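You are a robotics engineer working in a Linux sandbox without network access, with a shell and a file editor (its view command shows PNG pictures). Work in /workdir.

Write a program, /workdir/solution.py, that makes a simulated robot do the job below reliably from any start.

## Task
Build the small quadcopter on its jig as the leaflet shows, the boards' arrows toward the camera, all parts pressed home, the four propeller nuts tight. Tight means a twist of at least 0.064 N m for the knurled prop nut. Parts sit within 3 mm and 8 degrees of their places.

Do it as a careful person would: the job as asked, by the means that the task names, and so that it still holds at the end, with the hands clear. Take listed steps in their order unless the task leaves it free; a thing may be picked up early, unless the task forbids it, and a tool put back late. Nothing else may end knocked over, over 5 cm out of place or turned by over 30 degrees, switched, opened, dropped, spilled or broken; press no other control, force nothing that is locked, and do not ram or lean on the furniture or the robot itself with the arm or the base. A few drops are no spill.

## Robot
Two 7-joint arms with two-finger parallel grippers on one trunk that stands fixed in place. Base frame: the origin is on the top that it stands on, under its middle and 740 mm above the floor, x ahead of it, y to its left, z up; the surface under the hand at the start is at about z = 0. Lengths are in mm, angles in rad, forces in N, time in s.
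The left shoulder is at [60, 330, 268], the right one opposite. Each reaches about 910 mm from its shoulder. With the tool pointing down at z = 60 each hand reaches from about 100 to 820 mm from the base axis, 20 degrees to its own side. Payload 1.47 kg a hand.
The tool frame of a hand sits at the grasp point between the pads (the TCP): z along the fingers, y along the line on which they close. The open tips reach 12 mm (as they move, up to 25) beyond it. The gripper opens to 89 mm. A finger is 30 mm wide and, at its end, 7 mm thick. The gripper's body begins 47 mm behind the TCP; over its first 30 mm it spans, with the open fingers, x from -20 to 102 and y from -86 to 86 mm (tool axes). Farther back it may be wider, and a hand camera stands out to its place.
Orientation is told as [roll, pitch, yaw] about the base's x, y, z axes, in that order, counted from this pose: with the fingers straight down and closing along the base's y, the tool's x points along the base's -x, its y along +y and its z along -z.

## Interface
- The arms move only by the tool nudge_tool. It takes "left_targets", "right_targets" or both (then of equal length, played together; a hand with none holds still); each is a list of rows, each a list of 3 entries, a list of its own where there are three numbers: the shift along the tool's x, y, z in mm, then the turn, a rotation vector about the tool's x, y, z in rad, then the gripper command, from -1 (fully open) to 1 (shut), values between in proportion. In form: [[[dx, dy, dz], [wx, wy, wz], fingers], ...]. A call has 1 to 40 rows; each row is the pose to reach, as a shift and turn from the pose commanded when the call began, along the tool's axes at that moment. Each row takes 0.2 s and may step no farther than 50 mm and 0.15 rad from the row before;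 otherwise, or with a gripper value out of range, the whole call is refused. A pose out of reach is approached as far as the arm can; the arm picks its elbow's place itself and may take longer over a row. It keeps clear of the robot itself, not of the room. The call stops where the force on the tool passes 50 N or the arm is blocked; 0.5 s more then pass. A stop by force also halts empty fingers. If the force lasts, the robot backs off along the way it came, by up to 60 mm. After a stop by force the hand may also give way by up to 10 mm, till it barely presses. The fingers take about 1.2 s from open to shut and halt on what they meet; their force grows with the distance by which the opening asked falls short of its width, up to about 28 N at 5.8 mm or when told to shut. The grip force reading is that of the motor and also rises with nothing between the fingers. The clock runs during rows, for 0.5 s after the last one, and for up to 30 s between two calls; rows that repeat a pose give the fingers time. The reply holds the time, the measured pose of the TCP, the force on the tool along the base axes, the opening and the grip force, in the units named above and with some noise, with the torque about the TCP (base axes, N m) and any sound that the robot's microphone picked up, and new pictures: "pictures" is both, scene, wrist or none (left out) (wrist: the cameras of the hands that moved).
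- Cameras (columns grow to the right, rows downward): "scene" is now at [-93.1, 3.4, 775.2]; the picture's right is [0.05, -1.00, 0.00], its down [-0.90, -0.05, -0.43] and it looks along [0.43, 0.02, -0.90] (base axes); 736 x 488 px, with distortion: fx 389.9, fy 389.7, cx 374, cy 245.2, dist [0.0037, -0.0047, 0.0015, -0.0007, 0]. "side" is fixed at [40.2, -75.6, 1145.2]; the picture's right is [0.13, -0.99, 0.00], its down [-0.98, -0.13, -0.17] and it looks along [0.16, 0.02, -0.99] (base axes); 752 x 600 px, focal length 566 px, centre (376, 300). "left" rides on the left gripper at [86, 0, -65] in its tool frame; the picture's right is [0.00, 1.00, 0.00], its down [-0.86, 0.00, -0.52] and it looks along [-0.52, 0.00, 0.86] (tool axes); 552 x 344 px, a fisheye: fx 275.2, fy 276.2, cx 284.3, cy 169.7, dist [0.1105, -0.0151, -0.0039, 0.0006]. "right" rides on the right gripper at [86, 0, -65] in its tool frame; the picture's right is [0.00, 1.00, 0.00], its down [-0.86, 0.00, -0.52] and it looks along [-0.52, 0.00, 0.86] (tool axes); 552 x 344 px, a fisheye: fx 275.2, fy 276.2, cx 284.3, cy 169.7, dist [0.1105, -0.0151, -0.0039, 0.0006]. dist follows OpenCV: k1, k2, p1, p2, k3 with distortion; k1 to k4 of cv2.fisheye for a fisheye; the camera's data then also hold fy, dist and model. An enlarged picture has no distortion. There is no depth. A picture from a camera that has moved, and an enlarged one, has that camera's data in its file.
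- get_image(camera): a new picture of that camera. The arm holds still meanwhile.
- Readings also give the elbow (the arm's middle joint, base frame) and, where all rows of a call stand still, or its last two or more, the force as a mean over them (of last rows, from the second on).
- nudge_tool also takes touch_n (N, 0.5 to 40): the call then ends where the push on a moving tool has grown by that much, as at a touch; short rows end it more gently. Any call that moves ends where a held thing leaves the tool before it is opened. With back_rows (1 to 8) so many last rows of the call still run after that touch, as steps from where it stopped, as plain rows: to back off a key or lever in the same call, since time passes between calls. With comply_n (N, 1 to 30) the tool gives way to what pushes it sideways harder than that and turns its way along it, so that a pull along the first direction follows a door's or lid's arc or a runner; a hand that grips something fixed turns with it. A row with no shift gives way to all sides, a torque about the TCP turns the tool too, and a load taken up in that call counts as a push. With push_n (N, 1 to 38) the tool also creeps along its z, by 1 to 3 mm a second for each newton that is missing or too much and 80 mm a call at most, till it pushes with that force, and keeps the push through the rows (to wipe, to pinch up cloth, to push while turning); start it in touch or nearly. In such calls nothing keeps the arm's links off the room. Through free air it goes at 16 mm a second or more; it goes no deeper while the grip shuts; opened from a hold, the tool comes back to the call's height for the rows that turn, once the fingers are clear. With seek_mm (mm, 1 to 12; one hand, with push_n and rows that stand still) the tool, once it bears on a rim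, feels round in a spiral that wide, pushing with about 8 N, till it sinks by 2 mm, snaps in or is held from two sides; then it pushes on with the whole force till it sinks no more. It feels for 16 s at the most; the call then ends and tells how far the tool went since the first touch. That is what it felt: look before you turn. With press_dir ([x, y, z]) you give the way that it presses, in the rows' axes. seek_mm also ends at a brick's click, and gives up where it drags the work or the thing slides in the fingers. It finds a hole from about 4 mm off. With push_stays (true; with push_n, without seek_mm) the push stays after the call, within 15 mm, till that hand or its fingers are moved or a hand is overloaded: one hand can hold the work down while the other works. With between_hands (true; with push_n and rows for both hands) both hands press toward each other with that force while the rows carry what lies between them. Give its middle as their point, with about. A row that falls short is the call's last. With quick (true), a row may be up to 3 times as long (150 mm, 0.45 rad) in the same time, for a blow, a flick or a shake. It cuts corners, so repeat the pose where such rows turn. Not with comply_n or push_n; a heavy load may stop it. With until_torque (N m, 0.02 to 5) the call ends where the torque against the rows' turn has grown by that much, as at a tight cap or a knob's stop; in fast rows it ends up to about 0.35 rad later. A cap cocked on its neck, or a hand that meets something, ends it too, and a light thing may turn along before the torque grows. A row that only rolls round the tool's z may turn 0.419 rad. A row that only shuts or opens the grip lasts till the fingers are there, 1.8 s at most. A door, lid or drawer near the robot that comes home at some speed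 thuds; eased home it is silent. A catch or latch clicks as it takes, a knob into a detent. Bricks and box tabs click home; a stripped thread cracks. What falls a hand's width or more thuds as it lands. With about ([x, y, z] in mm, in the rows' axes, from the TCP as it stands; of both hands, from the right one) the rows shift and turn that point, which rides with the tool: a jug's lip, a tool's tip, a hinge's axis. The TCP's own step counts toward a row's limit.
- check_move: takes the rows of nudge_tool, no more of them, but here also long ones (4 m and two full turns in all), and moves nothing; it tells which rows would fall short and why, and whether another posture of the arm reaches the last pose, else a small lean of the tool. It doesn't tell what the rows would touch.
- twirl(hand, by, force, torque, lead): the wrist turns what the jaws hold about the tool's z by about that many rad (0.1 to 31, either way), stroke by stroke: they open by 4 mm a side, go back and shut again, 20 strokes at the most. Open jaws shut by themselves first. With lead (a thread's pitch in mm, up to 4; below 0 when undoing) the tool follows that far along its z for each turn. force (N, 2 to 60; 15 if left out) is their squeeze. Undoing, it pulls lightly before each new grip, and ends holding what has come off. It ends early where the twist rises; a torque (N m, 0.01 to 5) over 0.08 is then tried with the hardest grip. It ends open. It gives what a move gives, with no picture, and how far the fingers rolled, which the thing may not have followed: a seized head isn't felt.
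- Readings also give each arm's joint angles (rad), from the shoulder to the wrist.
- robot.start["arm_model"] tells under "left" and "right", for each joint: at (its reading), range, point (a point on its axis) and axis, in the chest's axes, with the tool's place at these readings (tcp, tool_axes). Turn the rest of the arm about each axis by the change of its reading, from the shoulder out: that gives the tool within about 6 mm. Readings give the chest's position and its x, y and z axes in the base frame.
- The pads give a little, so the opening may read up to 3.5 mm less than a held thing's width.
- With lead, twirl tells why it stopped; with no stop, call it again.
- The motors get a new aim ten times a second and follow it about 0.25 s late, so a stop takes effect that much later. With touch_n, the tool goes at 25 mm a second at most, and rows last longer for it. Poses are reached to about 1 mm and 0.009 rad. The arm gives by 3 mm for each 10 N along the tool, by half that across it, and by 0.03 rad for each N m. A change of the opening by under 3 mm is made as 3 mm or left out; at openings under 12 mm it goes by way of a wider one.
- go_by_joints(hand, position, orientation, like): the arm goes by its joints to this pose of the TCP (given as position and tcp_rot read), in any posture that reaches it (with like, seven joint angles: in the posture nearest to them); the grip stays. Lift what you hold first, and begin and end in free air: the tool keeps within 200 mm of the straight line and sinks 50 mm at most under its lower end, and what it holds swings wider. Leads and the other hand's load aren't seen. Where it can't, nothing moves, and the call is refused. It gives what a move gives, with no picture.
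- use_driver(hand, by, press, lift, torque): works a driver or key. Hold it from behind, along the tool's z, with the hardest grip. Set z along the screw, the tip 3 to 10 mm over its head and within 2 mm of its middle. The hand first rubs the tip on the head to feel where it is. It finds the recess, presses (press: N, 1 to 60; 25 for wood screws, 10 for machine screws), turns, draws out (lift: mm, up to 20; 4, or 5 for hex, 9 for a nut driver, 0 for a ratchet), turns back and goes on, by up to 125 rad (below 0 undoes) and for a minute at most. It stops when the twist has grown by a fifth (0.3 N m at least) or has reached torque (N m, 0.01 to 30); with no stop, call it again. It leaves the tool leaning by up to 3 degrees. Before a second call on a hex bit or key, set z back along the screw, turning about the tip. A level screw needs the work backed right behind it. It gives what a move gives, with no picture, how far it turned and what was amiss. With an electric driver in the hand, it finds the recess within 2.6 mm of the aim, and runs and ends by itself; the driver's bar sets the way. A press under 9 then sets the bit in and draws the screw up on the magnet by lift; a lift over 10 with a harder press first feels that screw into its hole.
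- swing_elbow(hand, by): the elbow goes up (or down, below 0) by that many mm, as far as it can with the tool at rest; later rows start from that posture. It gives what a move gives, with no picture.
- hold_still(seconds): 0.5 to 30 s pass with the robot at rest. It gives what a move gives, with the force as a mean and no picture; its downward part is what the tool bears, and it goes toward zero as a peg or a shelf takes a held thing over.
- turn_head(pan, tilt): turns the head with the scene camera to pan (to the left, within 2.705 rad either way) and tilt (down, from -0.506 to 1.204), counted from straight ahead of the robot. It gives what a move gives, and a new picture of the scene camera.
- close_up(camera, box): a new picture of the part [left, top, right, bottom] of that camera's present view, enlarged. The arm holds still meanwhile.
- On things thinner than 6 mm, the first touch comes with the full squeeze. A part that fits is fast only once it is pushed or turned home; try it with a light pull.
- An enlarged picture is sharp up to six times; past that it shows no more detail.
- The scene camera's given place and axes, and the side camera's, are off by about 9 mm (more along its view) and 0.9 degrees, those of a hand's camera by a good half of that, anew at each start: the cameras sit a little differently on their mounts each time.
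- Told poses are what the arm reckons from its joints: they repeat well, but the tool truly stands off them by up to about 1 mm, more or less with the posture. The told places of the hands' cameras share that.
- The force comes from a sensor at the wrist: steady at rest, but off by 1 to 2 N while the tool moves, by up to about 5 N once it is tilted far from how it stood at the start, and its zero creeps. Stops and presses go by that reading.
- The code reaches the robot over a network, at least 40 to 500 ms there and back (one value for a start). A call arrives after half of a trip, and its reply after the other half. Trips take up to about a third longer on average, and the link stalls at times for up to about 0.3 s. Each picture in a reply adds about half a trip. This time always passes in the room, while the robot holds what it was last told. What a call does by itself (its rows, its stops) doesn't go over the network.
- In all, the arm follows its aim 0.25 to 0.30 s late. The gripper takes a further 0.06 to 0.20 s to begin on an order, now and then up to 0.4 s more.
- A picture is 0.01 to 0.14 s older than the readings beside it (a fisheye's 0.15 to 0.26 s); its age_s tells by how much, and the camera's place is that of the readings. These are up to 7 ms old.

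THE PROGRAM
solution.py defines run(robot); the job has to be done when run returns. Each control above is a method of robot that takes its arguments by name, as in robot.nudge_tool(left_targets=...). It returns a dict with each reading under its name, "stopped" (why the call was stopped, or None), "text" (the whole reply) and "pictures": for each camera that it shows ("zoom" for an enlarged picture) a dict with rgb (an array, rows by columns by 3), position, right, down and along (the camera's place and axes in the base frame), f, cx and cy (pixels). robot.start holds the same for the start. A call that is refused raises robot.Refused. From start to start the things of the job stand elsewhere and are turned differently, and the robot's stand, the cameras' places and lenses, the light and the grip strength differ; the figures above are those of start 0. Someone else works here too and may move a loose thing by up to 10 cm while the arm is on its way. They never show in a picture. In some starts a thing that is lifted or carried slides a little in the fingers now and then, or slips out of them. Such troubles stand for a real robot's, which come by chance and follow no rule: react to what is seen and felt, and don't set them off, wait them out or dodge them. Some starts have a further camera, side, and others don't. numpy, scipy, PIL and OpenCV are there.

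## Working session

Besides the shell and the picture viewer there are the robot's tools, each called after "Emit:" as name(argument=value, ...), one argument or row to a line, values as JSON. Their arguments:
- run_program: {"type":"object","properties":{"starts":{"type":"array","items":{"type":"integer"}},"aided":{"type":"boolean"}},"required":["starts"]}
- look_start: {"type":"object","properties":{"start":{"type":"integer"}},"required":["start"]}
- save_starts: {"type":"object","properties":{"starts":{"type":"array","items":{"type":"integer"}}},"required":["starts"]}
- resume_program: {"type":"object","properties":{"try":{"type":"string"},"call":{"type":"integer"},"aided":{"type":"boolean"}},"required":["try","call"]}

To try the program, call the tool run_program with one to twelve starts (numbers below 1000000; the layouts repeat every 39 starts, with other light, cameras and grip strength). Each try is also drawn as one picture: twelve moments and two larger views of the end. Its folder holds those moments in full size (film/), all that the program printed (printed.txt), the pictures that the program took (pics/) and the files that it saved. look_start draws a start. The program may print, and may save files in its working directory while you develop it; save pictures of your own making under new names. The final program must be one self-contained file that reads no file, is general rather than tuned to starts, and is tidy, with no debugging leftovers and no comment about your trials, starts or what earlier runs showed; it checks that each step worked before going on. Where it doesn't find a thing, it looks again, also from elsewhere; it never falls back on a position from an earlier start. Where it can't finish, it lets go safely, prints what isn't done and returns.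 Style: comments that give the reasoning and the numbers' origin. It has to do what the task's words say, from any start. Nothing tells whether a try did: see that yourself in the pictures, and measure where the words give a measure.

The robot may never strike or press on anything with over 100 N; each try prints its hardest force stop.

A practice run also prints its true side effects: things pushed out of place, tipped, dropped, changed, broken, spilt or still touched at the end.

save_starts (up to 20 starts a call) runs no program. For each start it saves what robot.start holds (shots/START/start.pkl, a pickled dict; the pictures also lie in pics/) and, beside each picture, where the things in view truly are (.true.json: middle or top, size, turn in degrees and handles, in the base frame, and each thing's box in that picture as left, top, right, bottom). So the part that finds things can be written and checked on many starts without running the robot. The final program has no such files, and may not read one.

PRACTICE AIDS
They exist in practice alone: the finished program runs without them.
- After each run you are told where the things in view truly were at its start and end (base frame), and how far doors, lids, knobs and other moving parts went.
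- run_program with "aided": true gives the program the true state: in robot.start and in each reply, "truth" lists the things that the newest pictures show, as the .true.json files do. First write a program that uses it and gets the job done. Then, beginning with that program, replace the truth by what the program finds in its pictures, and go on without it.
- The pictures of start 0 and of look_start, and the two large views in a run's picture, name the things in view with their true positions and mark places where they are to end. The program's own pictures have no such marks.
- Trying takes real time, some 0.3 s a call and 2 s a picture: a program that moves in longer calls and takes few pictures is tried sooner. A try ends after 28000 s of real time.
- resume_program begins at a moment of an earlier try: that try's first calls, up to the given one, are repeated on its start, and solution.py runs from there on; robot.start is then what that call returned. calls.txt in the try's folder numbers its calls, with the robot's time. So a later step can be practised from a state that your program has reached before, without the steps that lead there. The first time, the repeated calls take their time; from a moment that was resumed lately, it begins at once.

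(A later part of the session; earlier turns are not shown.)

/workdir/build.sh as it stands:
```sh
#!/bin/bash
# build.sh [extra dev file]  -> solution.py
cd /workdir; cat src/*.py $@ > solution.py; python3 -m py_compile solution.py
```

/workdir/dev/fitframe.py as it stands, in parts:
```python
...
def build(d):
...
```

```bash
        picks, known, best, tried = [], {}, None, 0
        for (extra, grip), (margin, dearer) in itertools.product(grips, MARGINS):
            cost = extra + dearer + room.risk(part.pose @ grip, kind.width + 2 * margin, kind.width, here)
            picks += [(cost + self.bench.arm_cost(arm, part.pose @ grip), arm, grip, margin)
                      for arm in self.bench.arms if cost < np.inf]

        def setting_cost(arm, tool):
            key = tuple(np.rint(tool[:3] * [20, 20, 20, 1]).astype(int).ravel())
            if key not in known:
                known[key] = room.risk(tool, kind.width + 2 * RELEASE_MARGIN, kind.width, there)
            return known[key] + self.bench.arm_cost(arm, tool) - 4 * (arm is not self.bench.active)

        for cost, arm, grip, margin in sorted(picks, key=lambda pick: pick[0]):
            if best and (cost > best.cost or tried > 5):
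                break
            if not self.workable(arm, part.pose @ grip):
                continue
            tried += best is not None
            for more, goal in sorted(((setting_cost(arm, goal @ grip), goal) for goal in goals), key=lambda e: e[0]):
                if cost + more >= (best.cost if best else np.inf):
                    break
                if self.workable(arm, goal @ grip):
                    best = Move(cost + more, arm, part, grip, margin, goal, seat)
        return best

    def to_seat(self, part, seat):
        kind, goals = part.kind, [self.room.frame @ pose for pose in seat.poses]
        if lean(part.pose) < 0.3:
            return self.best_move(part, upright_grips(kind), goals, seat)
        if kind is ANTENNA:
            return self.best_move(part, lying_grips(kind, (0.55, 0.68)), goals, seat)
        return None

    def free_spots(self, part):
        """The table's roomiest spots in easy reach, apart from one another."""
        bench, room = self.bench, self.room
        points = bench.table_points()
        things = np.vstack([room.cloud_near(room.frame[:3, 3])[::10]] + [other.cloud()[::10] for other in room.loose])
        taken = np.vstack([points[~room.seen_free(points)], things])
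        roominess = np.min([solid.distance(points + [0, 0, 10]) - 60 for solid in room.tall + room.rack], axis=0)
        roominess = np.minimum(roominess, spatial.KDTree(taken[:, :2]).query(points[:, :2])[0])
        costs = np.array([min(bench.arm_cost(arm, shift(*point)) for arm in bench.arms) for point in points])
        costs += np.linalg.norm(points - room.frame[:3, 3], axis=1) / 150 - np.minimum(roominess, 90) / 8
        costs[(roominess < part.kind.radius + 12) | room.outside(points)] = np.inf
        for _ in range(5):
            spot = points[costs.argmin()]
            if costs.min() < np.inf:
                yield spot * [1, 1, 0]
            costs[np.linalg.norm(points - spot, axis=1) < 90] = np.inf

    def to_table(self, part, seat, stand_up, without=()):
        """A move to a free spot, from where the part can go on to its seat, if one is given."""
        kind = part.kind
        if stand_up:
            edge = shift(kind.cloud[:, 0].max())
            grips, rest, after = lying_grips(kind, (0.7, 0.83)), edge @ turn(y=TIPPED) @ inverse(edge), np.eye(4)
        elif lean(part.pose) < 0.3:
            grips, rest, after = upright_grips(kind, (0, 0.2, 0.35)), np.eye(4), np.eye(4)
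        else:
            grips, rest, after = lying_grips(kind, (np.pi / 2, 1.3)), kind.rests[0], kind.rests[0]
        for spot in self.free_spots(part):
            origin = shift(*-carry(after, kind.middle)[:2])
            places = [shift(*spot) @ turn(z=angle) @ origin for angle in np.arange(12) * np.pi / 6]
            while places:
                move = self.best_move(part, grips, [place @ rest for place in places], without=without)
                if move is None:
                    break
                place = min(places, key=lambda place: np.abs(place @ rest - move.goal).sum())
                move.after = place @ after
                if seat is None or self.can_go_on(part, move.after, seat):
                    return move
                places = [other for other in places if other is not place]
        return None

    def can_go_on(self, part, pose, seat):
        """Whether a part would have an easy way to its seat from this pose."""
        now, part.pose = part.pose, pose
        move = self.to_seat(part, seat)
        if lean(pose) > 0.3 and part.kind is not ANTENNA:
            move = self.to_table(part, None, True)
        part.pose = now
        return move is not None and move.cost < BEARABLE_COST

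    def next_move(self, part, seat):
        """The move that brings a part to its seat, or nearer to that."""
        lying = lean(part.pose) > 0.3 and part.kind is not ANTENNA
        move = self.to_table(part, seat, True) if lying else self.to_seat(part, seat)
        if move is None or move.cost > BEARABLE_COST:
            detour = self.to_table(part, seat, False)
            if detour and (move is None or detour.cost < move.cost - 8):
                move = detour
        return move

    def in_the_way(self, part):
        """The loose parts round this one, the nearest first."""
        tree = spatial.KDTree(part.cloud())
        gaps = [(tree.query(other.cloud())[0].min(), other) for other in self.room.loose if other is not part]
        return [other for gap, other in sorted(gaps, key=lambda entry: entry[0]) if gap < 25]


EOF
sed -i 's/^from scipy import ndimage$/from scipy import ndimage, spatial/' src/10_geometry.py
cat > src/80_job.py <<'EOF'
# ---------------------------------------------------------------------------------------------
# The job.
# ---------------------------------------------------------------------------------------------

class Job:
    def __init__(self, robot):
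        self.robot = robot
        self.bench = Bench(robot)
        self.bench.survey()
        self.room = self.bench.room
        self.planner = Planner(self.bench)

    def holds(self, move):
        """The pads give, so the opening reads up to 3.5 mm under the part's width."""
        return -4.5 < move.arm.width - move.part.kind.width < 1.5

    def pick(self, move):
        arm, part, kind = move.arm, move.part, move.part.kind
        self.bench.use(arm)
        self.bench.calibrate(arm)
        tool = part.pose @ move.grip
        self.bench.travel(arm, self.bench.lifted(arm, tool))
        if not arm.can_glide(tool):
            self.planner.refused.append((arm, tool))
            raise Trouble(f"the {arm.side} arm cannot get down to the {kind.name}")
        # A last look from just above, in the posture of the grasp, takes out the arm's own error.
        tips = carry(tool, hand_model(kind.width, kind.width)[1])[:, 2].min()
        rise = self.room.cloud_near(part.centre())[:, 2]
        rise = max(part.cloud()[:, 2].max(), 20) + 10 - tips
        arm.glide(shift(z=rise) @ tool, opening=kind.width + 2 * move.margin, pace=25)
        view = arm.view(part.centre(), kind.radius + 8)
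        start = match(view, kind, [part.pose], 3, 0.3)[1]
        fit = refine([view], kind.shape, start, (1.5, 1.5, 0.2, 0.002, 0.002, 0.01 if kind.period else 0.001))
        if fit.share < 0.4:
            raise Trouble(f"the {kind.name} has moved")
        part.pose = fit.pose
        tool = part.pose @ move.grip
        arm.glide(shift(z=rise - 6) @ tool, pace=10)
        if not arm.glide(tool, pace=2.5, touch_n=4):
            if arm.pose[2, 3] - tool[2, 3] > 2:
                raise Trouble(f"the fingers met something beside the {kind.name}")
            arm.glide(shift(z=1.0) @ arm.pose)
        arm.set_opening(0)
        if not self.holds(move):
            arm.set_opening(kind.width + 2 * move.margin)
            raise Trouble(f"the fingers missed the {kind.name}")
        # The pads centre the part between them; along x and z it is where it lay.
        move.grip = move.grip @ shift(*(inverse(tool) @ arm.pose)[:3, 3] * [1, 0, 1])
        self.room.loose.remove(part)
        arm.glide(shift(z=14) @ arm.aim, pace=5)

    def carry_over(self, move, height):
        """Carries the part to that height above its goal."""
        arm, load = move.arm, carry(inverse(move.grip), move.part.kind.cloud)
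        tool = move.goal @ move.grip
        self.bench.travel(arm, self.bench.lifted(arm, tool, load), load)
        if self.holds(move):
            arm.glide(shift(z=height) @ tool, pace=25)
        if not self.holds(move):
            raise Trouble(f"the {move.part.kind.name} has slipped out")

    def measure_grip(self, move, view):
        """Finds in a picture how the part sits in the fingers."""
        arm, kind = move.arm, move.part.kind
        pads = arm.pose @ shift(z=tip_reach(kind.width) - 5)
        expected = arm.pose @ inverse(move.grip)
        start = match(view, kind, [expected], 2, 0.3)[1]
        fit = refine([view], kind.shape, expected, (1.0, 0.5, 0.5, 0.004, 0.008, 0.005), pads, start)
        move.grip = inverse(fit.pose) @ arm.pose
        return fit

    def align(self, move):
        """The tool's pose that has the part on its seat, from one picture of both."""
        arm, kind = move.arm, move.part.kind
        held = arm.pose @ inverse(move.grip)
        middle = (carry(held, kind.middle) + move.goal[:3, 3] + [0, 0, move.seat.entry]) / 2
        view = arm.view(middle, max(kind.radius + 10, 36))
        self.measure_grip(move, view)
        view.screens += placed(kind.shape, arm.pose @ inverse(move.grip))
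        on_frame = inverse(self.room.frame) @ move.goal
        frame = refine([view], self.room.assembly(), arm.frame, (1, 1, 0.4, 0.001, 0.001, 0.002),
                       shift(*move.goal[:3, 3])).pose
        return frame @ on_frame @ move.grip

    def put_down(self, move):
        arm, part = move.arm, move.part
        self.carry_over(move, 25)
        self.measure_grip(move, arm.view(carry(arm.pose @ inverse(move.grip), part.kind.middle), part.kind.radius + 8))
        tool = move.goal @ move.grip
        arm.glide(shift(z=5) @ tool, pace=10)
        if not arm.glide(shift(z=-1.5) @ tool, pace=0.8, touch_n=2.5):
            arm.glide(shift(z=0.5) @ arm.pose)
        arm.set_opening(part.kind.width + 10)
        arm.glide(shift(z=35) @ arm.aim, pace=12)
        part.pose = move.after
        self.room.loose.append(part)

    def mount(self, seat):
        """Brings a part to a seat. Tells whether it sits there."""
        for _ in range(10):
            try:
                part = self.bench.examine(self.bench.find(seat.kind))
                move = self.planner.next_move(part, seat)
                if move is None:
                    raise Trouble(f"the {seat.kind.name} cannot be gripped")
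                self.pick(move)
                if move.seat is None:
                    self.put_down(move)
                elif self.insert(move):
                    return True
            except Trouble as trouble:
                print(f"{seat.name}: {trouble}")
        return False


def run(robot):
    job = Job(robot)
    for seat in SEATS:
        job.mount(seat)
EOF
cat > dev/hooks.py <<'EOF'


# ---- development hooks ----
import os, pickle, time, sys
np.set_printoptions(precision=2, suppress=True, linewidth=170)
os.makedirs('dbg', exist_ok=True)
class Logged:
    def __init__(s, robot, n=0, start=None): s._r = robot; s.n = n; s.start = start or robot.start; s.Refused = robot.Refused; s.t = 0; s.t0 = time.time()
    def __getstate__(s): return {'n': s.n, 'start': s.start}
    def __getattr__(s, name):
        if name.startswith('_'): raise AttributeError(name)
        f = getattr(s._r, name)
        def call(**k):
            s.n += 1
            try: r = f(**k)
            except s.Refused as e: log('REFUSED', name, e); raise
            s.t = r.get('time_s', s.t)
            extra = [l for l in r['text'].split('\n') if l and not l.startswith(('left', 'right', 'chest', 'head', 'time_s', 'picture', 'stopped in row')) and name not in ('close_up', 'turn_head') and 'every row is in reach' not in l]
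            if extra: log(name, extra)
            if name == 'check_move' and 'short' in r['text']: log(r['text'])
            return r
        return call
R = None
def log(*a): print(f'[{R.n} {R.t:.0f}s {time.time()-R.t0:.0f}r]', *a, flush=True)
def overlay(view, items, name):
    im = np.clip(view.rgb * min(2.5, 110 / view.rgb.mean()), 0, 255).astype(np.uint8)
    for shape, pose in items:
        for u, v in view.edges_of(shape, pose, 1.0)[1]: cv2.circle(im, (int(u * 16), int(v * 16)), 10, (0, 255, 255), -1, cv2.LINE_AA, 4)
    cv2.imwrite(f'dbg/{R.n:04d}_{name}.jpg', im[..., ::-1])
_refine = refine
def refine(views, shape, pose, slack, axes=None, *a, **k):
    fit = _refine(views, shape, pose, slack, axes, *a, **k); who = sys._getframe(1).f_code.co_name
    if who not in ('hand_eye',):
        ax = shift(*pose[:3, 3]) if axes is None else axes
        log(f'  fit {who} {fit.share:.2f}', as_step(inverse(ax) @ fit.pose @ inverse(pose) @ ax) * [1, 1, 1, 57.3, 57.3, 57.3]); overlay(views[-1], [(shape, fit.pose)], who)
    return fit
def traced(owner, name, show):
    f = getattr(owner, name) if not isinstance(owner, dict) else owner[name]
    def g(*a, **k):
        t = time.time(); r = f(*a, **k); x = show(r, *a)
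        if x is not None: log(name, x, f'({time.time()-t:.0f}r)')
        return r
    if isinstance(owner, dict): owner[name] = g
    else: setattr(owner, name, g)
def brief(p): return f"{p.kind.name[:4]}{np.rint(p.centre()).astype(int).tolist()}{p.merit*100:.0f}".replace(' ', '')
def movetext(m): return m and f"{m.arm.side} {brief(m.part)} cost {m.cost:.1f} margin {m.margin} lean {np.pi-lean(m.part.pose@m.grip):.2f}->{np.pi-lean(m.goal@m.grip):.2f} goal {m.goal[:3,3]} {'seat' if m.seat else 'table'}"
traced(globals(), 'hand_eye', lambda r, *a: (as_step(inverse(HAND_CAMERA) @ r[0] @ HAND_CAMERA) * [1, 1, 1, 57.3, 57.3, 57.3], r[1][:3, 3], round(heading(r[1]) * 57.3, 2)))
traced(globals(), 'arrow_turn', lambda r, *a: round(float(r[0]), 2))
traced(globals(), 'led_turn', lambda r, *a: round(float(r[0]), 2))
traced(Bench, 'take_in_scene', lambda r, b, *a: ' '.join(brief(p) for p in sorted(b.room.loose, key=lambda p: p.kind.name)))
traced(Bench, 'look_round', lambda r, b, arm, pt, *a: f'{arm.side} {np.rint(pt)} ' + ' '.join(brief(p) for p in b.room.loose if np.linalg.norm(p.centre() - pt) < 140))
traced(Planner, 'next_move', lambda r, *a: movetext(r) or 'none')
traced(Job, 'pick', lambda r, j, m: f'width {m.arm.width} force {m.arm.reply[m.arm.side+"_gripper_force"]}')
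class P(pickle.Pickler):
    def persistent_id(s, o):
        if isinstance(o, Kind): return ('k', KINDS.index(o))
        if isinstance(o, Seat): return ('s', SEATS.index(o))
        if isinstance(o, type) and o.__name__ in globals() and globals()[o.__name__] is o: return ('c', o.__name__)
class U(pickle.Unpickler):
    def persistent_load(s, i): return KINDS[i[1]] if i[0] == 'k' else SEATS[i[1]] if i[0] == 's' else globals()[i[1]]
def checkpoint(job, i):
    for v in [x[0] for x in job.room.overviews + ([job.room.last_sight] if job.room.last_sight else [])]:
        v._fields, v._tints, v.rgb, v.smooth = {}, None, None, None
    os.makedirs('/workdir/states', exist_ok=True)
    R._r and P(open(f'/workdir/states/{os.path.basename(os.getcwd())}_{R.n}.pkl', 'wb')).dump((job, i))
    log('==== step', i, SEATS[i].name if i < len(SEATS) else 'end')
def begin(robot, resume):
    global R
    if resume:
        job, i = U(open(f'/workdir/states/{resume}.pkl', 'rb')).load(); R = job.robot
        R._r, R.Refused, R.t, R.t0 = robot, robot.Refused, 0, time.time()
        return job, i
    R = Logged(robot)
    return Job(R), 0
EOF
cat > dev/exp3.py <<'EOF'
RESUME=None; STEPS=range(0,6)
def insert(self, move):
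    arm, seat, kind = move.arm, move.seat, move.part.kind
    self.carry_over(move, seat.entry + 12)
    target = self.align(move)
    def st(tag): log('   ', tag, 'err', arm.pose[:3,3]-target[:3,3], 'F', arm.force, 'w', arm.width, (arm.reply['stopped'] or '')[:40])
    arm.glide(shift(z=seat.entry + 2) @ target, pace=5); st('above')
    for f in (3, 8, 15, 25):
        aim = shift(z=-10) @ target
        if f > 3: aim = shift(z=arm.pose[2,3] - target[2,3] - max(10, arm.pose[2,3] - target[2,3] + 8)) @ target
        arm.glide(aim, pace=1.0, touch_n=f if f == 3 else max(2, f - arm.force[2])); st(f'touch {f}')
        arm.note(self.robot.hold_still(seconds=0.5)); st('  rest')
    arm.glide(shift(z=5) @ arm.aim, pace=1.5); st('pull 5')
    arm.glide(shift(z=-15) @ arm.aim, pace=1.0, touch_n=20); st('again')
    arm.glide(shift(z=max(0,arm.force[2])*.2) @ arm.aim, pace=1.5); st('ease')
    arm.set_opening(kind.width + 2 * RELEASE_MARGIN)
    arm.glide(shift(z=45) @ arm.aim, pace=15)
    view = arm.view(carry(move.goal, kind.middle), max(40, kind.radius + 10))
    view.screens += placed(self.room.assembly(), arm.frame)
    fit = refine([view], kind.shape, move.goal, (1, 1, 2, .01, .01, .02))
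    self.room.mounted.append(Part(kind, inverse(self.room.frame) @ move.goal))
    return True
Job.insert = insert
def run(robot):
    job, first = begin(robot, RESUME)
    for i in STEPS:
        if i >= first: checkpoint(job, i); job.mount(SEATS[i])
    checkpoint(job, i + 1)
EOF
./build.sh dev/hooks.py dev/exp3.py && echo ok; python3 -c "
import pickle,sys
sys.path.insert(0,'.')
from truth import truth
import numpy as np
for s in range(12):
    print(s,[(t['name'][:6],int(min(np.hypot(t['centre'][0]-60,abs(t['centre'][1])-330),np.hypot(*t['centre'][:2])+40))) for t in truth(s) if min(np.hypot(t['centre'][0]-60,abs(t['centre'][1])-330),np.hypot(*t['centre'][:2])+40)<190],[t['tilt'] for t in truth(s) if t['name']=='antenna'])
"
```

```text
ok
0 [('speed ', 143), ('flight', 111), ('video ', 188)] [74]
1 [('video ', 145), ('camera', 159)] [86]
2 [('camera', 186), ('antenn', 115), ('knurle', 152), ('propel', 162)] [86]
3 [('camera', 164), ('knurle', 145), ('knurle', 123)] [86]
4 [('speed ', 175), ('flight', 157), ('knurle', 182)] [86]
5 [('knurle', 178)] [98]
6 [('speed ', 183), ('video ', 132)] [86]
7 [('flight', 146), ('propel', 175)] [86]
8 [('receiv', 174), ('antenn', 175)] [86]
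9 [('camera', 170)] [86]
10 [('knurle', 161)] [86]
11 [('small ', 181)] [86]
```

Emit:
run_program(
  starts=[4,10],
)

```text
start 4: the program ran to its end; ended at 766 s after 366 calls; force stops 2, the hardest at 50 N; side effects: none; picture: runs/010_start4/film.png
truly, at the start (base frame, mm): speed control board middle [235.0, -316.0, 5.0], turned 128.0 degrees; flight control board middle [74.0, -173.0, 5.0], turned 92.0 degrees; video board middle [157.0, 89.0, 5.0], turned 69.0 degrees; orange propeller middle [418.0, -180.0, 20.0], turned -10.0 degrees; teal propeller middle [400.0, -278.0, 20.0], turned -10.0 degrees; orange propeller middle [392.0, -327.0, 20.0], turned -10.0 degrees; teal propeller middle [409.0, -229.0, 20.0], turned -10.0 degrees; camera middle [213.0, -64.0, 11.0], turned 78.0 degrees; receiver middle [168.0, -69.0, 6.0], turned 136.0 degrees; battery deck middle [555.0, 233.0, 7.0], turned -14.0 degrees; small battery middle [479.0, -44.0, 12.0], turned -173.0 degrees; antenna middle [295.0, -159.0, 7.0], turned -169.0 degrees; propeller guard middle [268.0, 202.0, 15.0], turned -3.0 degrees; knurled prop nut middle [127.0, -65.0, 7.0], turned 7.0 degrees; propeller guard middle [256.0, 329.0, 15.0], turned -52.0 degrees; knurled prop nut middle [395.0, -117.0, 7.0], turned -86.0 degrees
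truly, at the end (base frame, mm): speed control board middle [235.0, -316.0, 5.0], turned 128.0 degrees; flight control board middle [74.0, -173.0, 5.0], turned 92.0 degrees; video board middle [344.0, 14.0, 29.0], turned -103.0 degrees; orange propeller middle [418.0, -180.0, 20.0], turned -10.0 degrees; teal propeller middle [400.0, -278.0, 20.0], turned -10.0 degrees; orange propeller middle [392.0, -327.0, 20.0], turned -10.0 degrees; teal propeller middle [409.0, -229.0, 20.0], turned -10.0 degrees; camera middle [276.0, 29.0, 32.0], turned -103.0 degrees; receiver middle [223.0, 100.0, 9.0], turned -180.0 degrees; battery deck middle [555.0, 233.0, 7.0], turned -14.0 degrees; small battery middle [479.0, -44.0, 12.0], turned -173.0 degrees; antenna middle [430.0, -6.0, 54.0], turned 138.0 degrees; propeller guard middle [268.0, 202.0, 15.0], turned -3.0 degrees; knurled prop nut middle [127.0, -65.0, 7.0], turned 7.0 degrees; propeller guard middle [256.0, 329.0, 15.0], turned -52.0 degrees; knurled prop nut middle [395.0, -117.0, 7.0], turned -86.0 degrees
ow 18 (left hand): the force
[354 742s 1297r] hold_still ['hardest press of base, trunk or arm so far: 55 N', 'stops so far: 6, the hardest at 50 N']
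[354 742s 1297r]       rest err [0.13 0.   1.33] F [-0.7 -0.2  0.5] w 16.4 
[355 744s 1302r] nudge_tool ['hardest press of base, trunk or arm so far: 55 N', 'stops so far: 6, the hardest at 50 N']
[355 744s 1302r]     touch 8 err [ 0.23 -0.4   1.03] F [-2.3  0.6  3.8] w 16.4 stopped in row 8 (left hand): the force 
[356 746s 1304r] hold_still ['hardest press of base, trunk or arm so far: 55 N', 'stops so far: 6, the hardest at 50 N']
[356 746s 1304r]       rest err [ 0.43 -0.4   1.23] F [-1.   0.2  3.7] w 16.4 
[357 749s 1309r] nudge_tool ['hardest press of base, trunk or arm so far: 55 N', 'stops so far: 6, the hardest at 50 N']
[357 749s 1309r]     touch 15 err [ 2.43 -0.8   0.63] F [-1.7  1.   3.9] w 16.4 stopped in row 10 (left hand): the force
[358 750s 1312r] hold_still ['hardest press of base, trunk or arm so far: 55 N', 'stops so far: 6, the hardest at 50 N']
[358 750s 1312r]       rest err [ 1.83 -0.8   1.43] F [-0.5 -0.8  3.5] w 16.4 
[359 753s 1317r] nudge_tool ['hardest press of base, trunk or arm so far: 55 N', 'stops so far: 6, the hardest at 50 N']
[359 753s 1317r]     touch 25 err [ 2.73 -1.1  -1.17] F [ 3.1 -2.  11.5] w 16.4 
[360 754s 1320r] hold_still ['hardest press of base, trunk or arm so far: 55 N', 'stops so far: 6, the hardest at 50 N']
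[360 754s 1320r]       rest err [ 2.63 -1.1  -1.37] F [ 2.7 -1.3 11.9] w 16.4 
[361 756s 1324r] nudge_tool ['hardest press of base, trunk or arm so far: 55 N', 'stops so far: 6, the hardest at 50 N']
[361 756s 1324r]     pull 5 err [ 1.13 -0.9   0.03] F [ 1.9 -1.1  7.6] w 16.4 
[362 760s 1332r] nudge_tool ['heard: snap', 'hardest press of base, trunk or arm so far: 55 N', 'stops so far: 6, the hardest at 50 N']
[362 760s 1332r]     again err [ 5.73 -2.1  -4.37] F [ 4.5 -0.2 22.6] w 16.4 
[363 762s 1335r] nudge_tool ['hardest press of base, trunk or arm so far: 55 N', 'stops so far: 6, the hardest at 50 N']
[363 762s 1335r]     ease err [ 5.83 -2.2  -4.27] F [ 5.8 -1.9 15.1] w 16.4 
[364 764s 1339r] nudge_tool ['hardest press of base, trunk or arm so far: 55 N', 'stops so far: 6, the hardest at 50 N']
[365 766s 1342r] nudge_tool ['hardest press of base, trunk or arm so far: 55 N', 'stops so far: 6, the hardest at 50 N']
[366 766s 1344r]   fit insert 0.42 [ 1.19 -0.67 -0.48 -1.03 -0.61 -0.  ]
[366 766s 1344r] ==== step 6 guard at x 60, y 66 of the frame

start 10: the program ran to its end; ended at 399 s after 243 calls; force stops 0; side effects: none; picture: runs/010_start10/film.png
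truly, at the start (base frame, mm): speed control board middle [329.0, 403.0, 5.0], turned 20.0 degrees; flight control board middle [286.0, -33.0, 5.0], turned 55.0 degrees; video board middle [250.0, 122.0, 5.0], turned -128.0 degrees; orange propeller middle [428.0, 35.0, 20.0], turned 0.0 degrees; teal propeller middle [428.0, -65.0, 20.0], turned 0.0 degrees; orange propeller middle [428.0, -115.0, 20.0], turned 0.0 degrees; teal propeller middle [428.0, -15.0, 20.0], turned 0.0 degrees; camera middle [165.0, 94.0, 11.0], turned -169.0 degrees; receiver middle [172.0, 36.0, 6.0], turned -33.0 degrees; battery deck middle [576.0, 471.0, 7.0], turned 1.0 degrees; small battery middle [415.0, 129.0, 12.0], turned 145.0 degrees; antenna middle [153.0, -74.0, 7.0], turned -142.0 degrees; propeller guard middle [457.0, 452.0, 15.0], turned 69.0 degrees; knurled prop nut middle [71.0, 98.0, 7.0], turned -135.0 degrees; propeller guard middle [391.0, 593.0, 15.0], turned -151.0 degrees; knurled prop nut middle [310.0, 127.0, 7.0], turned -148.0 degrees
truly, at the end (base frame, mm): speed control board middle [395.0, 264.0, 29.0], turned -103.0 degrees; flight control board middle [394.0, 264.0, 38.0], turned -102.0 degrees; video board middle [394.0, 264.0, 47.0], turned -102.0 degrees; orange propeller middle [428.0, 35.0, 20.0], turned 0.0 degrees; teal propeller middle [428.0, -65.0, 20.0], turned 0.0 degrees; orange propeller middle [428.0, -115.0, 20.0], turned 0.0 degrees; teal propeller middle [428.0, -15.0, 20.0], turned 0.0 degrees; camera middle [326.0, 279.0, 32.0], turned -102.0 degrees; receiver middle [453.0, 250.0, 30.0], turned 78.0 degrees; battery deck middle [576.0, 471.0, 7.0], turned 1.0 degrees; small battery middle [415.0, 129.0, 12.0], turned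 145.0 degrees; antenna middle [480.0, 244.0, 54.0], turned 169.0 degrees; propeller guard middle [457.0, 452.0, 15.0], turned 69.0 degrees; knurled prop nut middle [71.0, 98.0, 7.0], turned -135.0 degrees; propeller guard middle [391.0, 593.0, 15.0], turned -151.0 degrees; knurled prop nut middle [310.0, 127.0, 7.0], turned -148.0 degrees
r [-0.37  0.2   0.01] F [-0.3  0.5  0.4] w 18.8 
[210 338s 734r]   fit insert 0.96 [-0.57  0.16  0.87  0.11  0.22  0.45]
[210 338s 734r] ==== step 5 antenna at x -88, y 0 of the frame
[213 341s 741r] look_round left [154. -76.   7.] ante[225,-152,11]44 ante[230,-186,12]40 ante[153,-75,7]74 nut[124,-1,7]73 (3r)
[214 341s 745r]   fit measure 0.87 [-2.13  0.21  1.17 -0.62 -0.85 -0.  ]
[214 341s 745r]   fit measure 0.57 [ 2.04 -0.28 -2.03  0.48  5.26 -0.  ]
[214 341s 745r]   fit measure 0.62 [ 1.44 -0.1  -0.65 -0.04  0.99  0.  ]
[214 341s 745r]   fit measure 0.79 [ 3.38 -0.53 -2.24  0.08 -2.26  0.  ]
[216 348s 753r]   fit measure 0.87 [-0.57  0.16 -0.27  0.15  0.06 -0.  ]
[216 348s 753r]   fit measure 0.42 [ 0.53 -0.04 -0.05 -0.15  0.19 -0.  ]
[216 348s 753r]   fit measure 0.64 [ 1.98  0.4   0.65  0.59 -5.1   0.  ]
[216 348s 753r]   fit measure 0.51 [-0.09  0.14  0.06 -0.02  2.71  0.  ]
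[216 348s 753r] next_move left ante[153,-74,7]74 cost 2.8 margin 5.0 lean 0.82->0.68 goal [480.7  243.73  21.41] seat (0r)
[220 353s 760r]   fit pick 0.89 [-0.04  0.21  0.04  0.    0.    0.05]
[224 360s 770r] pick width 16.4 force 27.8 (17r)
[228 369s 791r]   fit measure_grip 0.88 [ 0.08 -0.02 -0.19 -0.01  0.15  0.02]
[228 369s 791r]   fit align 0.97 [-0.74  0.56 -0.04  0.   -0.01  0.05]
[229 371s 793r]     above err [-0.32  0.18 15.28] F [2.2 0.2 0. ] w 16.4 
[230 375s 800r]     touch 3 err [-0.02  0.08  1.58] F [ 1.3  0.2 -0.3] w 16.4 stopped in row 16 (left hand): the force
[231 376s 805r]       rest err [-0.02  0.08  1.58] F [ 1.5  0.1 -0.4] w 16.4 
[232 378s 811r]     touch 8 err [0.38 0.18 1.28] F [0.2 0.8 2.8] w 16.4 stopped in row 8 (left hand): the force 
[233 380s 814r]       rest err [0.48 0.18 1.08] F [0.3 0.7 4.2] w 16.4 
[234 383s 822r]     touch 15 err [ 2.98 -0.82 -0.32] F [-0.4  0.9  3.8] w 16.4 stopped in row 11 (left hand): the force
[235 384s 826r]       rest err [ 3.18 -0.92 -0.32] F [-0.1  0.6  3.6] w 16.4 
[236 387s 835r]     touch 25 err [ 4.38 -1.52 -2.42] F [ 2.9  0.8 15. ] w 16.4 
[237 388s 838r]       rest err [ 4.38 -1.62 -2.42] F [ 3.   0.7 14.9] w 16.4 
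[238 390s 843r]     pull 5 err [ 3.48 -1.22 -1.42] F [4. 0. 8.] w 16.4 
[239 393s 854r] nudge_tool ['heard: snap']
[239 393s 854r]     again err [ 9.18 -3.02 -6.92] F [ 8.5 -0.9 22.4] w 16.8 
[240 395s 858r]     ease err [ 8.88 -2.92 -6.72] F [10.4 -1.5 14.2] w 16.8 
[243 399s 868r]   fit insert 0.90 [-0.05  0.48  0.08 -0.31 -0.79 -0.  ]
[243 399s 869r] ==== step 6 guard at x 60, y 66 of the frame
```

```bash
cd /workdir
cut -c1-260 runs/010_start10/printed.txt | head -170
```

```text
[22 30s 69r] hand_eye (array([-6.47, -0.13,  8.92,  0.46, -0.1 ,  0.27]), array([394.82, 262.95,  21.41]), np.float64(167.4)) (6r)
[22 30s 69r]   fit survey 0.83 [-4.74 -1.99  4.56 -0.12  0.37 -0.76]
[22 30s 99r] take_in_scene ante[154,-76,7]59 ante[158,-110,11]47 ante[225,-152,11]44 ante[192,-108,11]41 ante[411,-246,7]41 ante[230,-186,12]40 ante[330,414,11]39 ante[642,43,7]35 ante[562,831,12]33 ante[327,387,12]31 batt[417,129,12]81 batt[216,786,11]47 batt
[22 30s 99r] ==== step 0 speed control board at x 0, y 0 of the frame
[24 62s 133r] look_round left [329. 403.   5.] guar[457,452,15]86 rece[394,518,6]40 spee[329,403,5]77 ante[343,400,7]31 (4r)
[25 62s 137r]   fit measure 0.98 [ 0.08 -0.11  0.03  0.02 -0.    0.34]
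[25 62s 137r] arrow_turn 0.55 (0r)
[25 62s 137r] next_move left spee[329,403,5]77 cost 11.5 margin 5.0 lean 0.00->0.00 goal [394.82 262.95  23.81] seat (0r)
[29 70s 147r]   fit pick 0.94 [ 0.13  0.1  -0.   -0.03  0.    0.01]
[33 77s 159r] pick width 38.0 force 27.3 (22r)
[37 82s 173r]   fit measure_grip 0.88 [-0.62 -0.45  0.5  -0.06 -0.37 -0.11]
[37 82s 174r]   fit align 0.96 [ 0.04  0.14 -0.09 -0.   -0.    0.04]
[38 84s 176r]     above err [ 0.35  0.23 32.  ] F [0.2 0.3 0. ] w 38.0 
[39 86s 180r]     touch 3 err [ 0.35  0.03 28.1 ] F [-0.1  0.4  0.1] w 38.0 stopped in row 6 (left hand): the force 
[40 87s 182r]       rest err [ 0.45  0.03 28.2 ] F [0.1 0.  0.1] w 38.0 
[41 95s 197r]     touch 8 err [0.35 0.23 0.1 ] F [0.4 0.4 0.9] w 38.0 stopped in row 35 (left hand): the force
[42 96s 201r]       rest err [0.35 0.23 0.1 ] F [0.6 0.3 0.7] w 38.0 
[43 98s 207r]     touch 15 err [ 0.35  0.23 -0.1 ] F [0.5 0.3 0.5] w 38.0 stopped in row 8 (left hand): the force 
[44 100s 210r]       rest err [ 0.25  0.23 -0.1 ] F [0.4 0.4 0.2] w 38.0 
[45 103s 216r]     touch 25 err [-0.05  0.13 -0.  ] F [-0.1  0.6  1.4] w 38.0 stopped in row 11 (left hand): the force
[46 104s 220r]       rest err [-0.45  0.63 -0.3 ] F [ 0.6 -0.8  0.3] w 38.0 
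[47 105s 224r]     pull 5 err [-0.75  0.73  4.9 ] F [ 0.2  0.1 -0.3] w 38.0 
[48 109s 232r]     again err [-0.05  0.73 -0.3 ] F [-0.3  0.6  1. ] w 38.0 stopped in row 13 (left hand): the force
[49 110s 235r]     ease err [-0.05  0.73 -0.3 ] F [0.2 0.5 0.3] w 38.0 
[52 112s 240r]   fit insert 0.92 [-0.27  0.17 -0.07  0.13  0.16  0.23]
[52 112s 240r] ==== step 1 flight control board at x 0, y 0 of the frame
[55 116s 248r] look_round left [287. -34.   4.] ante[154,-76,7]59 rece[172,35,6]58 ante[225,-152,11]44 ante[192,-108,11]41 flig[286,-33,4]79 nut[313,70,7]72 (3r)
[56 116s 251r]   fit measure 0.96 [ 0.02  0.04  0.1  -0.    0.04  0.02]
[56 116s 251r] arrow_turn 0.39 (0r)
[56 116s 251r] next_move left flig[287,-33,5]79 cost 7.2 margin 5.0 lean 0.00->0.00 goal [394.82 262.95  32.81] seat (0r)
[60 123s 262r]   fit pick 0.20 [ 0.02 -0.06 -0.05 -0.    0.01  0.21]
flight control board at x 0, y 0 of the frame: the flight control board has moved
[63 126s 268r] look_round left [287. -33.   5.] ante[154,-76,7]59 rece[172,35,6]58 ante[225,-152,11]44 ante[192,-108,11]41 nut[313,70,7]72 flig[262,19,5]66 (2r)
flight control board at x 0, y 0 of the frame: the flight control board is not where it was
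[65 127s 272r] look_round left [262.  19.   5.] nut[125,-2,7]86 came[166,93,10]68 vide[250,121,4]66 rece[172,35,6]58 nut[310,127,7]74 flig[261,19,5]81 nut[313,71,7]76 (2r)
[66 127s 274r]   fit measure 0.97 [-0.18 -0.14  0.17  0.05 -0.01 -0.1 ]
[66 127s 274r] arrow_turn 0.62 (0r)
[66 127s 274r] next_move left flig[261,18,5]81 cost 7.2 margin 5.0 lean 0.00->0.00 goal [394.82 262.95  32.81] seat (0r)
[70 131s 281r]   fit pick 0.99 [-0.18 -0.05  0.13 -0.05 -0.04  0.01]
[74 138s 290r] pick width 38.0 force 27.3 (16r)
[78 144s 305r]   fit measure_grip 0.85 [-0.    0.19  0.79 -0.08 -0.18  0.04]
[78 144s 306r]   fit align 0.83 [-0.08  0.1   0.16  0.01 -0.    0.1 ]
[79 146s 308r]     above err [-0.48 -0.25 23.23] F [ 0.5 -0.2  0.4] w 38.0 
[80 148s 311r]     touch 3 err [-0.28  0.45 19.53] F [0.  0.1 0.1] w 38.0 stopped in row 7 (left hand): the force 
[81 149s 313r]       rest err [-0.28  0.45 19.53] F [-0.2  0.3  0.1] w 38.0 
[82 155s 324r]     touch 8 err [-0.08 -0.15 -0.27] F [0.5 0.2 0.6] w 38.0 stopped in row 25 (left hand): the force
[83 156s 328r]       rest err [-0.28 -0.15 -0.27] F [0.4 0.3 0.3] w 38.0 
[84 158s 334r]     touch 15 err [ 0.02 -0.15 -0.27] F [-0.1  0.3  0.9] w 38.0 stopped in row 7 (left hand): the force 
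[85 159s 336r]       rest err [ 0.02 -0.15 -0.27] F [-0.1  0.3  0.5] w 38.0 
[86 162s 343r]     touch 25 err [ 0.12 -0.25 -0.27] F [-0.1  0.2  1.3] w 38.0 stopped in row 11 (left hand): the force
[87 164s 345r]       rest err [ 0.12 -0.25 -0.27] F [0.2 0.2 0.6] w 38.0 
[88 165s 349r]     pull 5 err [ 0.12 -0.15  4.43] F [ 0.3  0.  -0.2] w 38.0 
[89 169s 357r]     again err [ 0.02 -0.35 -0.47] F [0.4 0.3 0.9] w 38.0 stopped in row 14 (left hand): the force
[90 170s 359r]     ease err [-0.28 -0.35 -0.47] F [0.3 0.1 0.5] w 38.0 
[93 172s 364r]   fit insert 0.89 [ 0.48 -0.23  0.06 -0.03  0.24  0.19]
[93 172s 364r] ==== step 2 video board at x 0, y 0 of the frame
[96 175s 370r] look_round left [250. 121.   4.] guar[199,226,15]80 came[166,93,10]68 nut[313,70,7]79 vide[250,121,4]79 nut[310,127,7]75 rece[172,35,6]66 (2r)
[97 175s 372r]   fit measure 0.97 [ 0.16 -0.08 -0.05 -0.02 -0.02 -0.04]
[97 175s 372r] arrow_turn 0.7 (0r)
[97 175s 373r] next_move left vide[250,121,4]79 cost 6.3 margin 5.0 lean 0.00->0.00 goal [394.82 262.95  41.81] seat (0r)
[101 179s 378r]   fit pick 0.92 [-0.01 -0.07  0.03 -0.   -0.01 -0.  ]
[105 186s 388r] pick width 38.0 force 28.0 (16r)
[109 190s 399r]   fit measure_grip 0.65 [-1.7   0.04 -0.33  0.07  1.06  0.11]
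[109 190s 399r]   fit align 0.85 [ 0.27 -0.15  0.19 -0.01 -0.01  0.03]
[110 192s 402r]     above err [ 0.08  0.   14.34] F [0.2 0.4 0.1] w 38.0 
[111 194s 406r]     touch 3 err [-0.52  0.1  12.04] F [0.1 0.3 0.5] w 38.0 stopped in row 5 (left hand): the force 
[112 195s 410r]       rest err [-0.52  0.1  11.94] F [0.2 0.4 0.4] w 38.0 
[113 199s 419r]     touch 8 err [-0.82  0.3   0.64] F [-0.8  0.4  0.4] w 38.0 stopped in row 15 (left hand): the force
[114 200s 422r]       rest err [-0.62  0.3   0.54] F [-2.9  1.8  1.3] w 38.0 
[115 202s 429r]     touch 15 err [-0.82  0.5   0.24] F [-0.8  0.5  0.9] w 38.0 stopped in row 7 (left hand): the force 
[116 203s 432r]       rest err [-0.72  0.4   0.14] F [-2.6  1.5  1.8] w 38.0 
[117 206s 443r]     touch 25 err [-0.72  0.3  -0.66] F [-0.7  0.5  1.2] w 38.0 stopped in row 11 (left hand): the force
[118 207s 448r]       rest err [-0.82  0.4  -0.56] F [-2.9  1.8  2.1] w 38.0 
[119 209s 452r]     pull 5 err [-0.72  0.5   3.64] F [-2.5  1.8 -1.2] w 38.0 
[120 212s 463r]     again err [-0.52  0.2  -0.76] F [-0.6  0.8  0.7] w 38.0 stopped in row 12 (left hand): the force
[121 213s 466r]     ease err [-0.52  0.2  -0.76] F [-2.9  1.7  2.2] w 38.0 
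[124 217s 475r]   fit insert 0.91 [ 0.66 -0.3   0.3  -0.01  0.2   0.03]
[124 217s 475r] ==== step 3 receiver at x -60, y 0 of the frame
[127 220s 482r] look_round left [172.  35.   6.] nut[71,98,7]84 came[166,93,10]68 ante[154,-76,7]59 rece[172,35,6]70 nut[125,-2,7]69 (2r)
[128 220s 484r]   fit measure 0.91 [-0.04  0.19  0.1  -0.09  0.06 -0.68]
[128 220s 484r] led_turn 0.03 (0r)
[130 225s 490r]   fit measure 0.93 [ 0.01  0.13 -0.06 -0.01  0.    1.02]
[130 225s 490r] led_turn 0.57 (0r)
[130 225s 491r] next_move left rece[172,35,6]70 cost 2.2 margin 5.0 lean 0.74->0.62 goal [246.75 -31.92   1.25] table (0r)
[134 229s 498r]   fit pick 1.00 [ 0.52  1.07 -0.25 -0.03  0.02  0.05]
[138 236s 506r] pick width 18.0 force 27.3 (15r)
[143 244s 519r]   fit measure_grip 0.95 [-0.66 -0.49 -0.25 -0.    0.18 -0.02]
[151 254s 536r] look_round left [247. -32.   9.] ante[154,-76,7]59 ante[158,-110,11]47 ante[225,-152,11]44 ante[192,-108,11]41 nut[313,70,7]79 nut[125,-2,7]69 rece[248,-31,9]64 (2r)
[152 254s 538r]   fit measure 0.97 [-0.05 -0.05  0.15  0.05 -0.13 -0.33]
[152 254s 538r] led_turn 0.69 (0r)
[152 254s 538r] next_move left rece[248,-31,9]64 cost 6.3 margin 5.0 lean 0.00->0.00 goal [453.37 249.84  21.41] seat (0r)
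[156 258s 545r]   fit pick 1.00 [ 0.01 -0.15  0.09  0.01 -0.03  0.12]
[160 264s 553r] pick width 18.0 force 27.7 (15r)
[164 269s 564r]   fit measure_grip 0.67 [ 1.87 -0.47  1.15 -0.03  0.18  0.  ]
[164 269s 565r]   fit align 0.93 [ 0.34 -0.08 -0.07 -0.01  0.02  0.04]
[165 271s 567r]     above err [-0.53  0.45  8.64] F [0.1 0.2 0.1] w 18.0 
[166 273s 573r]     touch 3 err [0.67 0.15 5.94] F [0.4 0.5 0.5] w 18.0 stopped in row 6 (left hand): the force 
[167 274s 577r]       rest err [ 0.27 -0.05  6.24] F [2.  0.7 0.7] w 18.0 
[168 276s 584r]     touch 8 err [0.07 0.15 2.54] F [1.1 1.  1.1] w 18.0 stopped in row 8 (left hand): the force 
[169 278s 588r]       rest err [0.07 0.15 2.54] F [0.5 0.6 0.7] w 18.0 
[170 280s 594r]     touch 15 err [ 0.47 -0.05  2.54] F [0.6 0.4 0.7] w 18.0 stopped in row 8 (left hand): the force 
[171 281s 596r]       rest err [0.27 0.05 2.54] F [0.3 0.4 0.4] w 18.0 
[172 284s 606r] nudge_tool ['heard: snap']
[172 284s 606r]     touch 25 err [0.67 0.15 1.34] F [-6.   2.  22.1] w 18.0 
[173 285s 610r]       rest err [0.77 0.15 1.34] F [-5.6  2.1 22. ] w 18.0 
[174 287s 614r]     pull 5 err [0.77 0.15 1.34] F [ 0.2  0.8 10.3] w 18.0 
[175 290s 623r]     again err [ 0.87  0.25 -0.86] F [ 2.4  1.5 -0.8] w 18.0 stopped in row 12 (left hand): the force
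[176 291s 627r]     ease err [ 0.87  0.15 -0.86] F [ 5.2  0.4 -2.1] w 18.0 
[179 294s 634r]   fit insert 0.98 [-0.06  0.02  0.96  0.07  0.15  0.  ]
[179 294s 634r] ==== step 4 camera at x 66, y 0 of the frame
[182 298s 641r] look_round left [166.  93.  10.] nut[71,98,7]84 guar[199,226,15]80 came[165,94,10]77 nut[125,-2,7]75 (2r)
[183 298s 643r]   fit measure 0.98 [ 0.31 -0.14  0.64  0.    0.08  0.7 ]
[183 298s 643r] next_move left came[165,94,11]77 cost 4.9 margin 5.0 lean 0.00->0.00 goal [330.41 277.36  21.41] seat (0r)
[187 302s 651r]   fit pick 0.98 [ 0.06  0.09  0.11  0.07  0.   -0.08]
[191 309s 660r] pick width 18.8 force 27.6 (17r)
[195 313s 671r]   fit measure_grip 0.89 [-0.53  0.5   0.13  0.17 -0.2   0.23]
[195 313s 672r]   fit align 0.99 [-0.52 -0.01  0.29 -0.01  0.01  0.03]
[196 315s 674r]     above err [-0.07  0.    9.01] F [ 0.   0.  -0.2] w 18.8 
[197 317s 679r]     touch 3 err [-0.47 -0.2   4.31] F [ 0.1  0.5 -0.6] w 18.8 stopped in row 7 (left hand): the force 
[198 318s 682r]       rest err [-0.47 -0.1   4.31] F [ 0.4  0.6 -0.5] w 18.8 
[199 321s 689r]     touch 8 err [0.13 0.2  1.21] F [0.3 0.  0.6] w 18.8 stopped in row 8 (left hand): the force 
[200 322s 691r]       rest err [0.13 0.2  1.21] F [0.2 0.2 0.9] w 18.8 
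[201 324s 697r]     touch 15 err [0.23 0.3  1.21] F [-0.3  0.1  1.7] w 18.8 stopped in row 7 (left hand): the force 
[202 325s 700r]       rest err [0.23 0.4  1.21] F [0.3 0.1 1.2] w 18.8 
[203 328s 708r] nudge_tool ['heard: snap']
[203 328s 708r]     touch 25 err [-0.17  0.1  -0.19] F [-0.9  0.2  1.7] w 18.8 stopped in row 11 (left hand): the force
[204 329s 711r]       rest err [-0.07  0.   -0.19] F [-0.2  0.2  0.2] w 18.8 
[205 331s 715r]     pull 5 err [-0.47  0.2   4.21] F [ 0.1  0.3 -1.8] w 18.8 
[206 334s 724r]     again err [-0.37  0.3   0.01] F [-0.6  0.5  0.8] w 18.8 stopped in row 13 (left hand): the force
[207 335s 727r]     ease err [-0.37  0.2   0.01] F [-0.3  0.5  0.4] w 18.8 
[210 338s 734r]   fit insert 0.96 [-0.57  0.16  0.87  0.11  0.22  0.45]
[210 338s 734r] ==== step 5 antenna at x -88, y 0 of the frame
[213 341s 741r] look_round left [154. -76.   7.] ante[225,-152,11]44 ante[230,-186,12]40 ante[153,-75,7]74 nut[124,-1,7]73 (3r)
[214 341s 745r]   fit measure 0.87 [-2.13  0.21  1.17 -0.62 -0.85 -0.  ]
[214 341s 745r]   fit measure 0.57 [ 2.04 -0.28 -2.03  0.48  5.26 -0.  ]
[214 341s 745r]   fit measure 0.62 [ 1.44 -0.1  -0.65 -0.04  0.99  0.  ]
[214 341s 745r]   fit measure 0.79 [ 3.38 -0.53 -2.24  0.08 -2.26  0.  ]
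[216 348s 753r]   fit measure 0.87 [-0.57  0.16 -0.27  0.15  0.06 -0.  ]
[216 348s 753r]   fit measure 0.42 [ 0.53 -0.04 -0.05 -0.15  0.19 -0.  ]
[216 348s 753r]   fit measure 0.64 [ 1.98  0.4   0.65  0.59 -5.1   0.  ]
[216 348s 753r]   fit measure 0.51 [-0.09  0.14  0.06 -0.02  2.71  0.  ]
[216 348s 753r] next_move left ante[153,-74,7]74 cost 2.8 margin 5.0 lean 0.82->0.68 goal [480.7  243.73  21.41] seat (0r)
[220 353s 760r]   fit pick 0.89 [-0.04  0.21  0.04  0.    0.    0.05]
[224 360s 770r] pick width 16.4 force 27.8 (17r)
[228 369s 791r]   fit measure_grip 0.88 [ 0.08 -0.02 -0.19 -0.01  0.15  0.02]
[228 369s 791r]   fit align 0.97 [-0.74  0.56 -0.04  0.   -0.01  0.05]
[229 371s 793r]     above err [-0.32  0.18 15.28] F [2.2 0.2 0. ] w 16.4 
[230 375s 800r]     touch 3 err [-0.02  0.08  1.58] F [ 1.3  0.2 -0.3] w 16.4 stopped in row 16 (left hand): the force
[231 376s 805r]       rest err [-0.02  0.08  1.58] F [ 1.5  0.1 -0.4] w 16.4 
[232 378s 811r]     touch 8 err [0.38 0.18 1.28] F [0.2 0.8 2.8] w 16.4 stopped in row 8 (left hand): the force 
[233 380s 814r]       rest err [0.48 0.18 1.08] F [0.3 0.7 4.2] w 16.4 
[234 383s 822r]     touch 15 err [ 2.98 -0.82 -0.32] F [-0.4  0.9  3.8] w 16.4 stopped in row 11 (left hand): the force
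[235 384s 826r]       rest err [ 3.18 -0.92 -0.32] F [-0.1  0.6  3.6] w 16.4 
[236 387s 835r]     touch 25 err [ 4.38 -1.52 -2.42] F [ 2.9  0.8 15. ] w 16.4 
[237 388s 838r]       rest err [ 4.38 -1.62 -2.42] F [ 3.   0.7 14.9] w 16.4 
[238 390s 843r]     pull 5 err [ 3.48 -1.22 -1.42] F [4. 0. 8.] w 16.4 
[239 393s 854r] nudge_tool ['heard: snap']
[239 393s 854r]     again err [ 9.18 -3.02 -6.92] F [ 8.5 -0.9 22.4] w 16.8 
[240 395s 858r]     ease err [ 8.88 -2.92 -6.72] F [10.4 -1.5 14.2] w 16.8 
[243 399s 868r]   fit insert 0.90 [-0.05  0.48  0.08 -0.31 -0.79 -0.  ]
[243 399s 869r] ==== step 6 guard at x 60, y 66 of the frame
```

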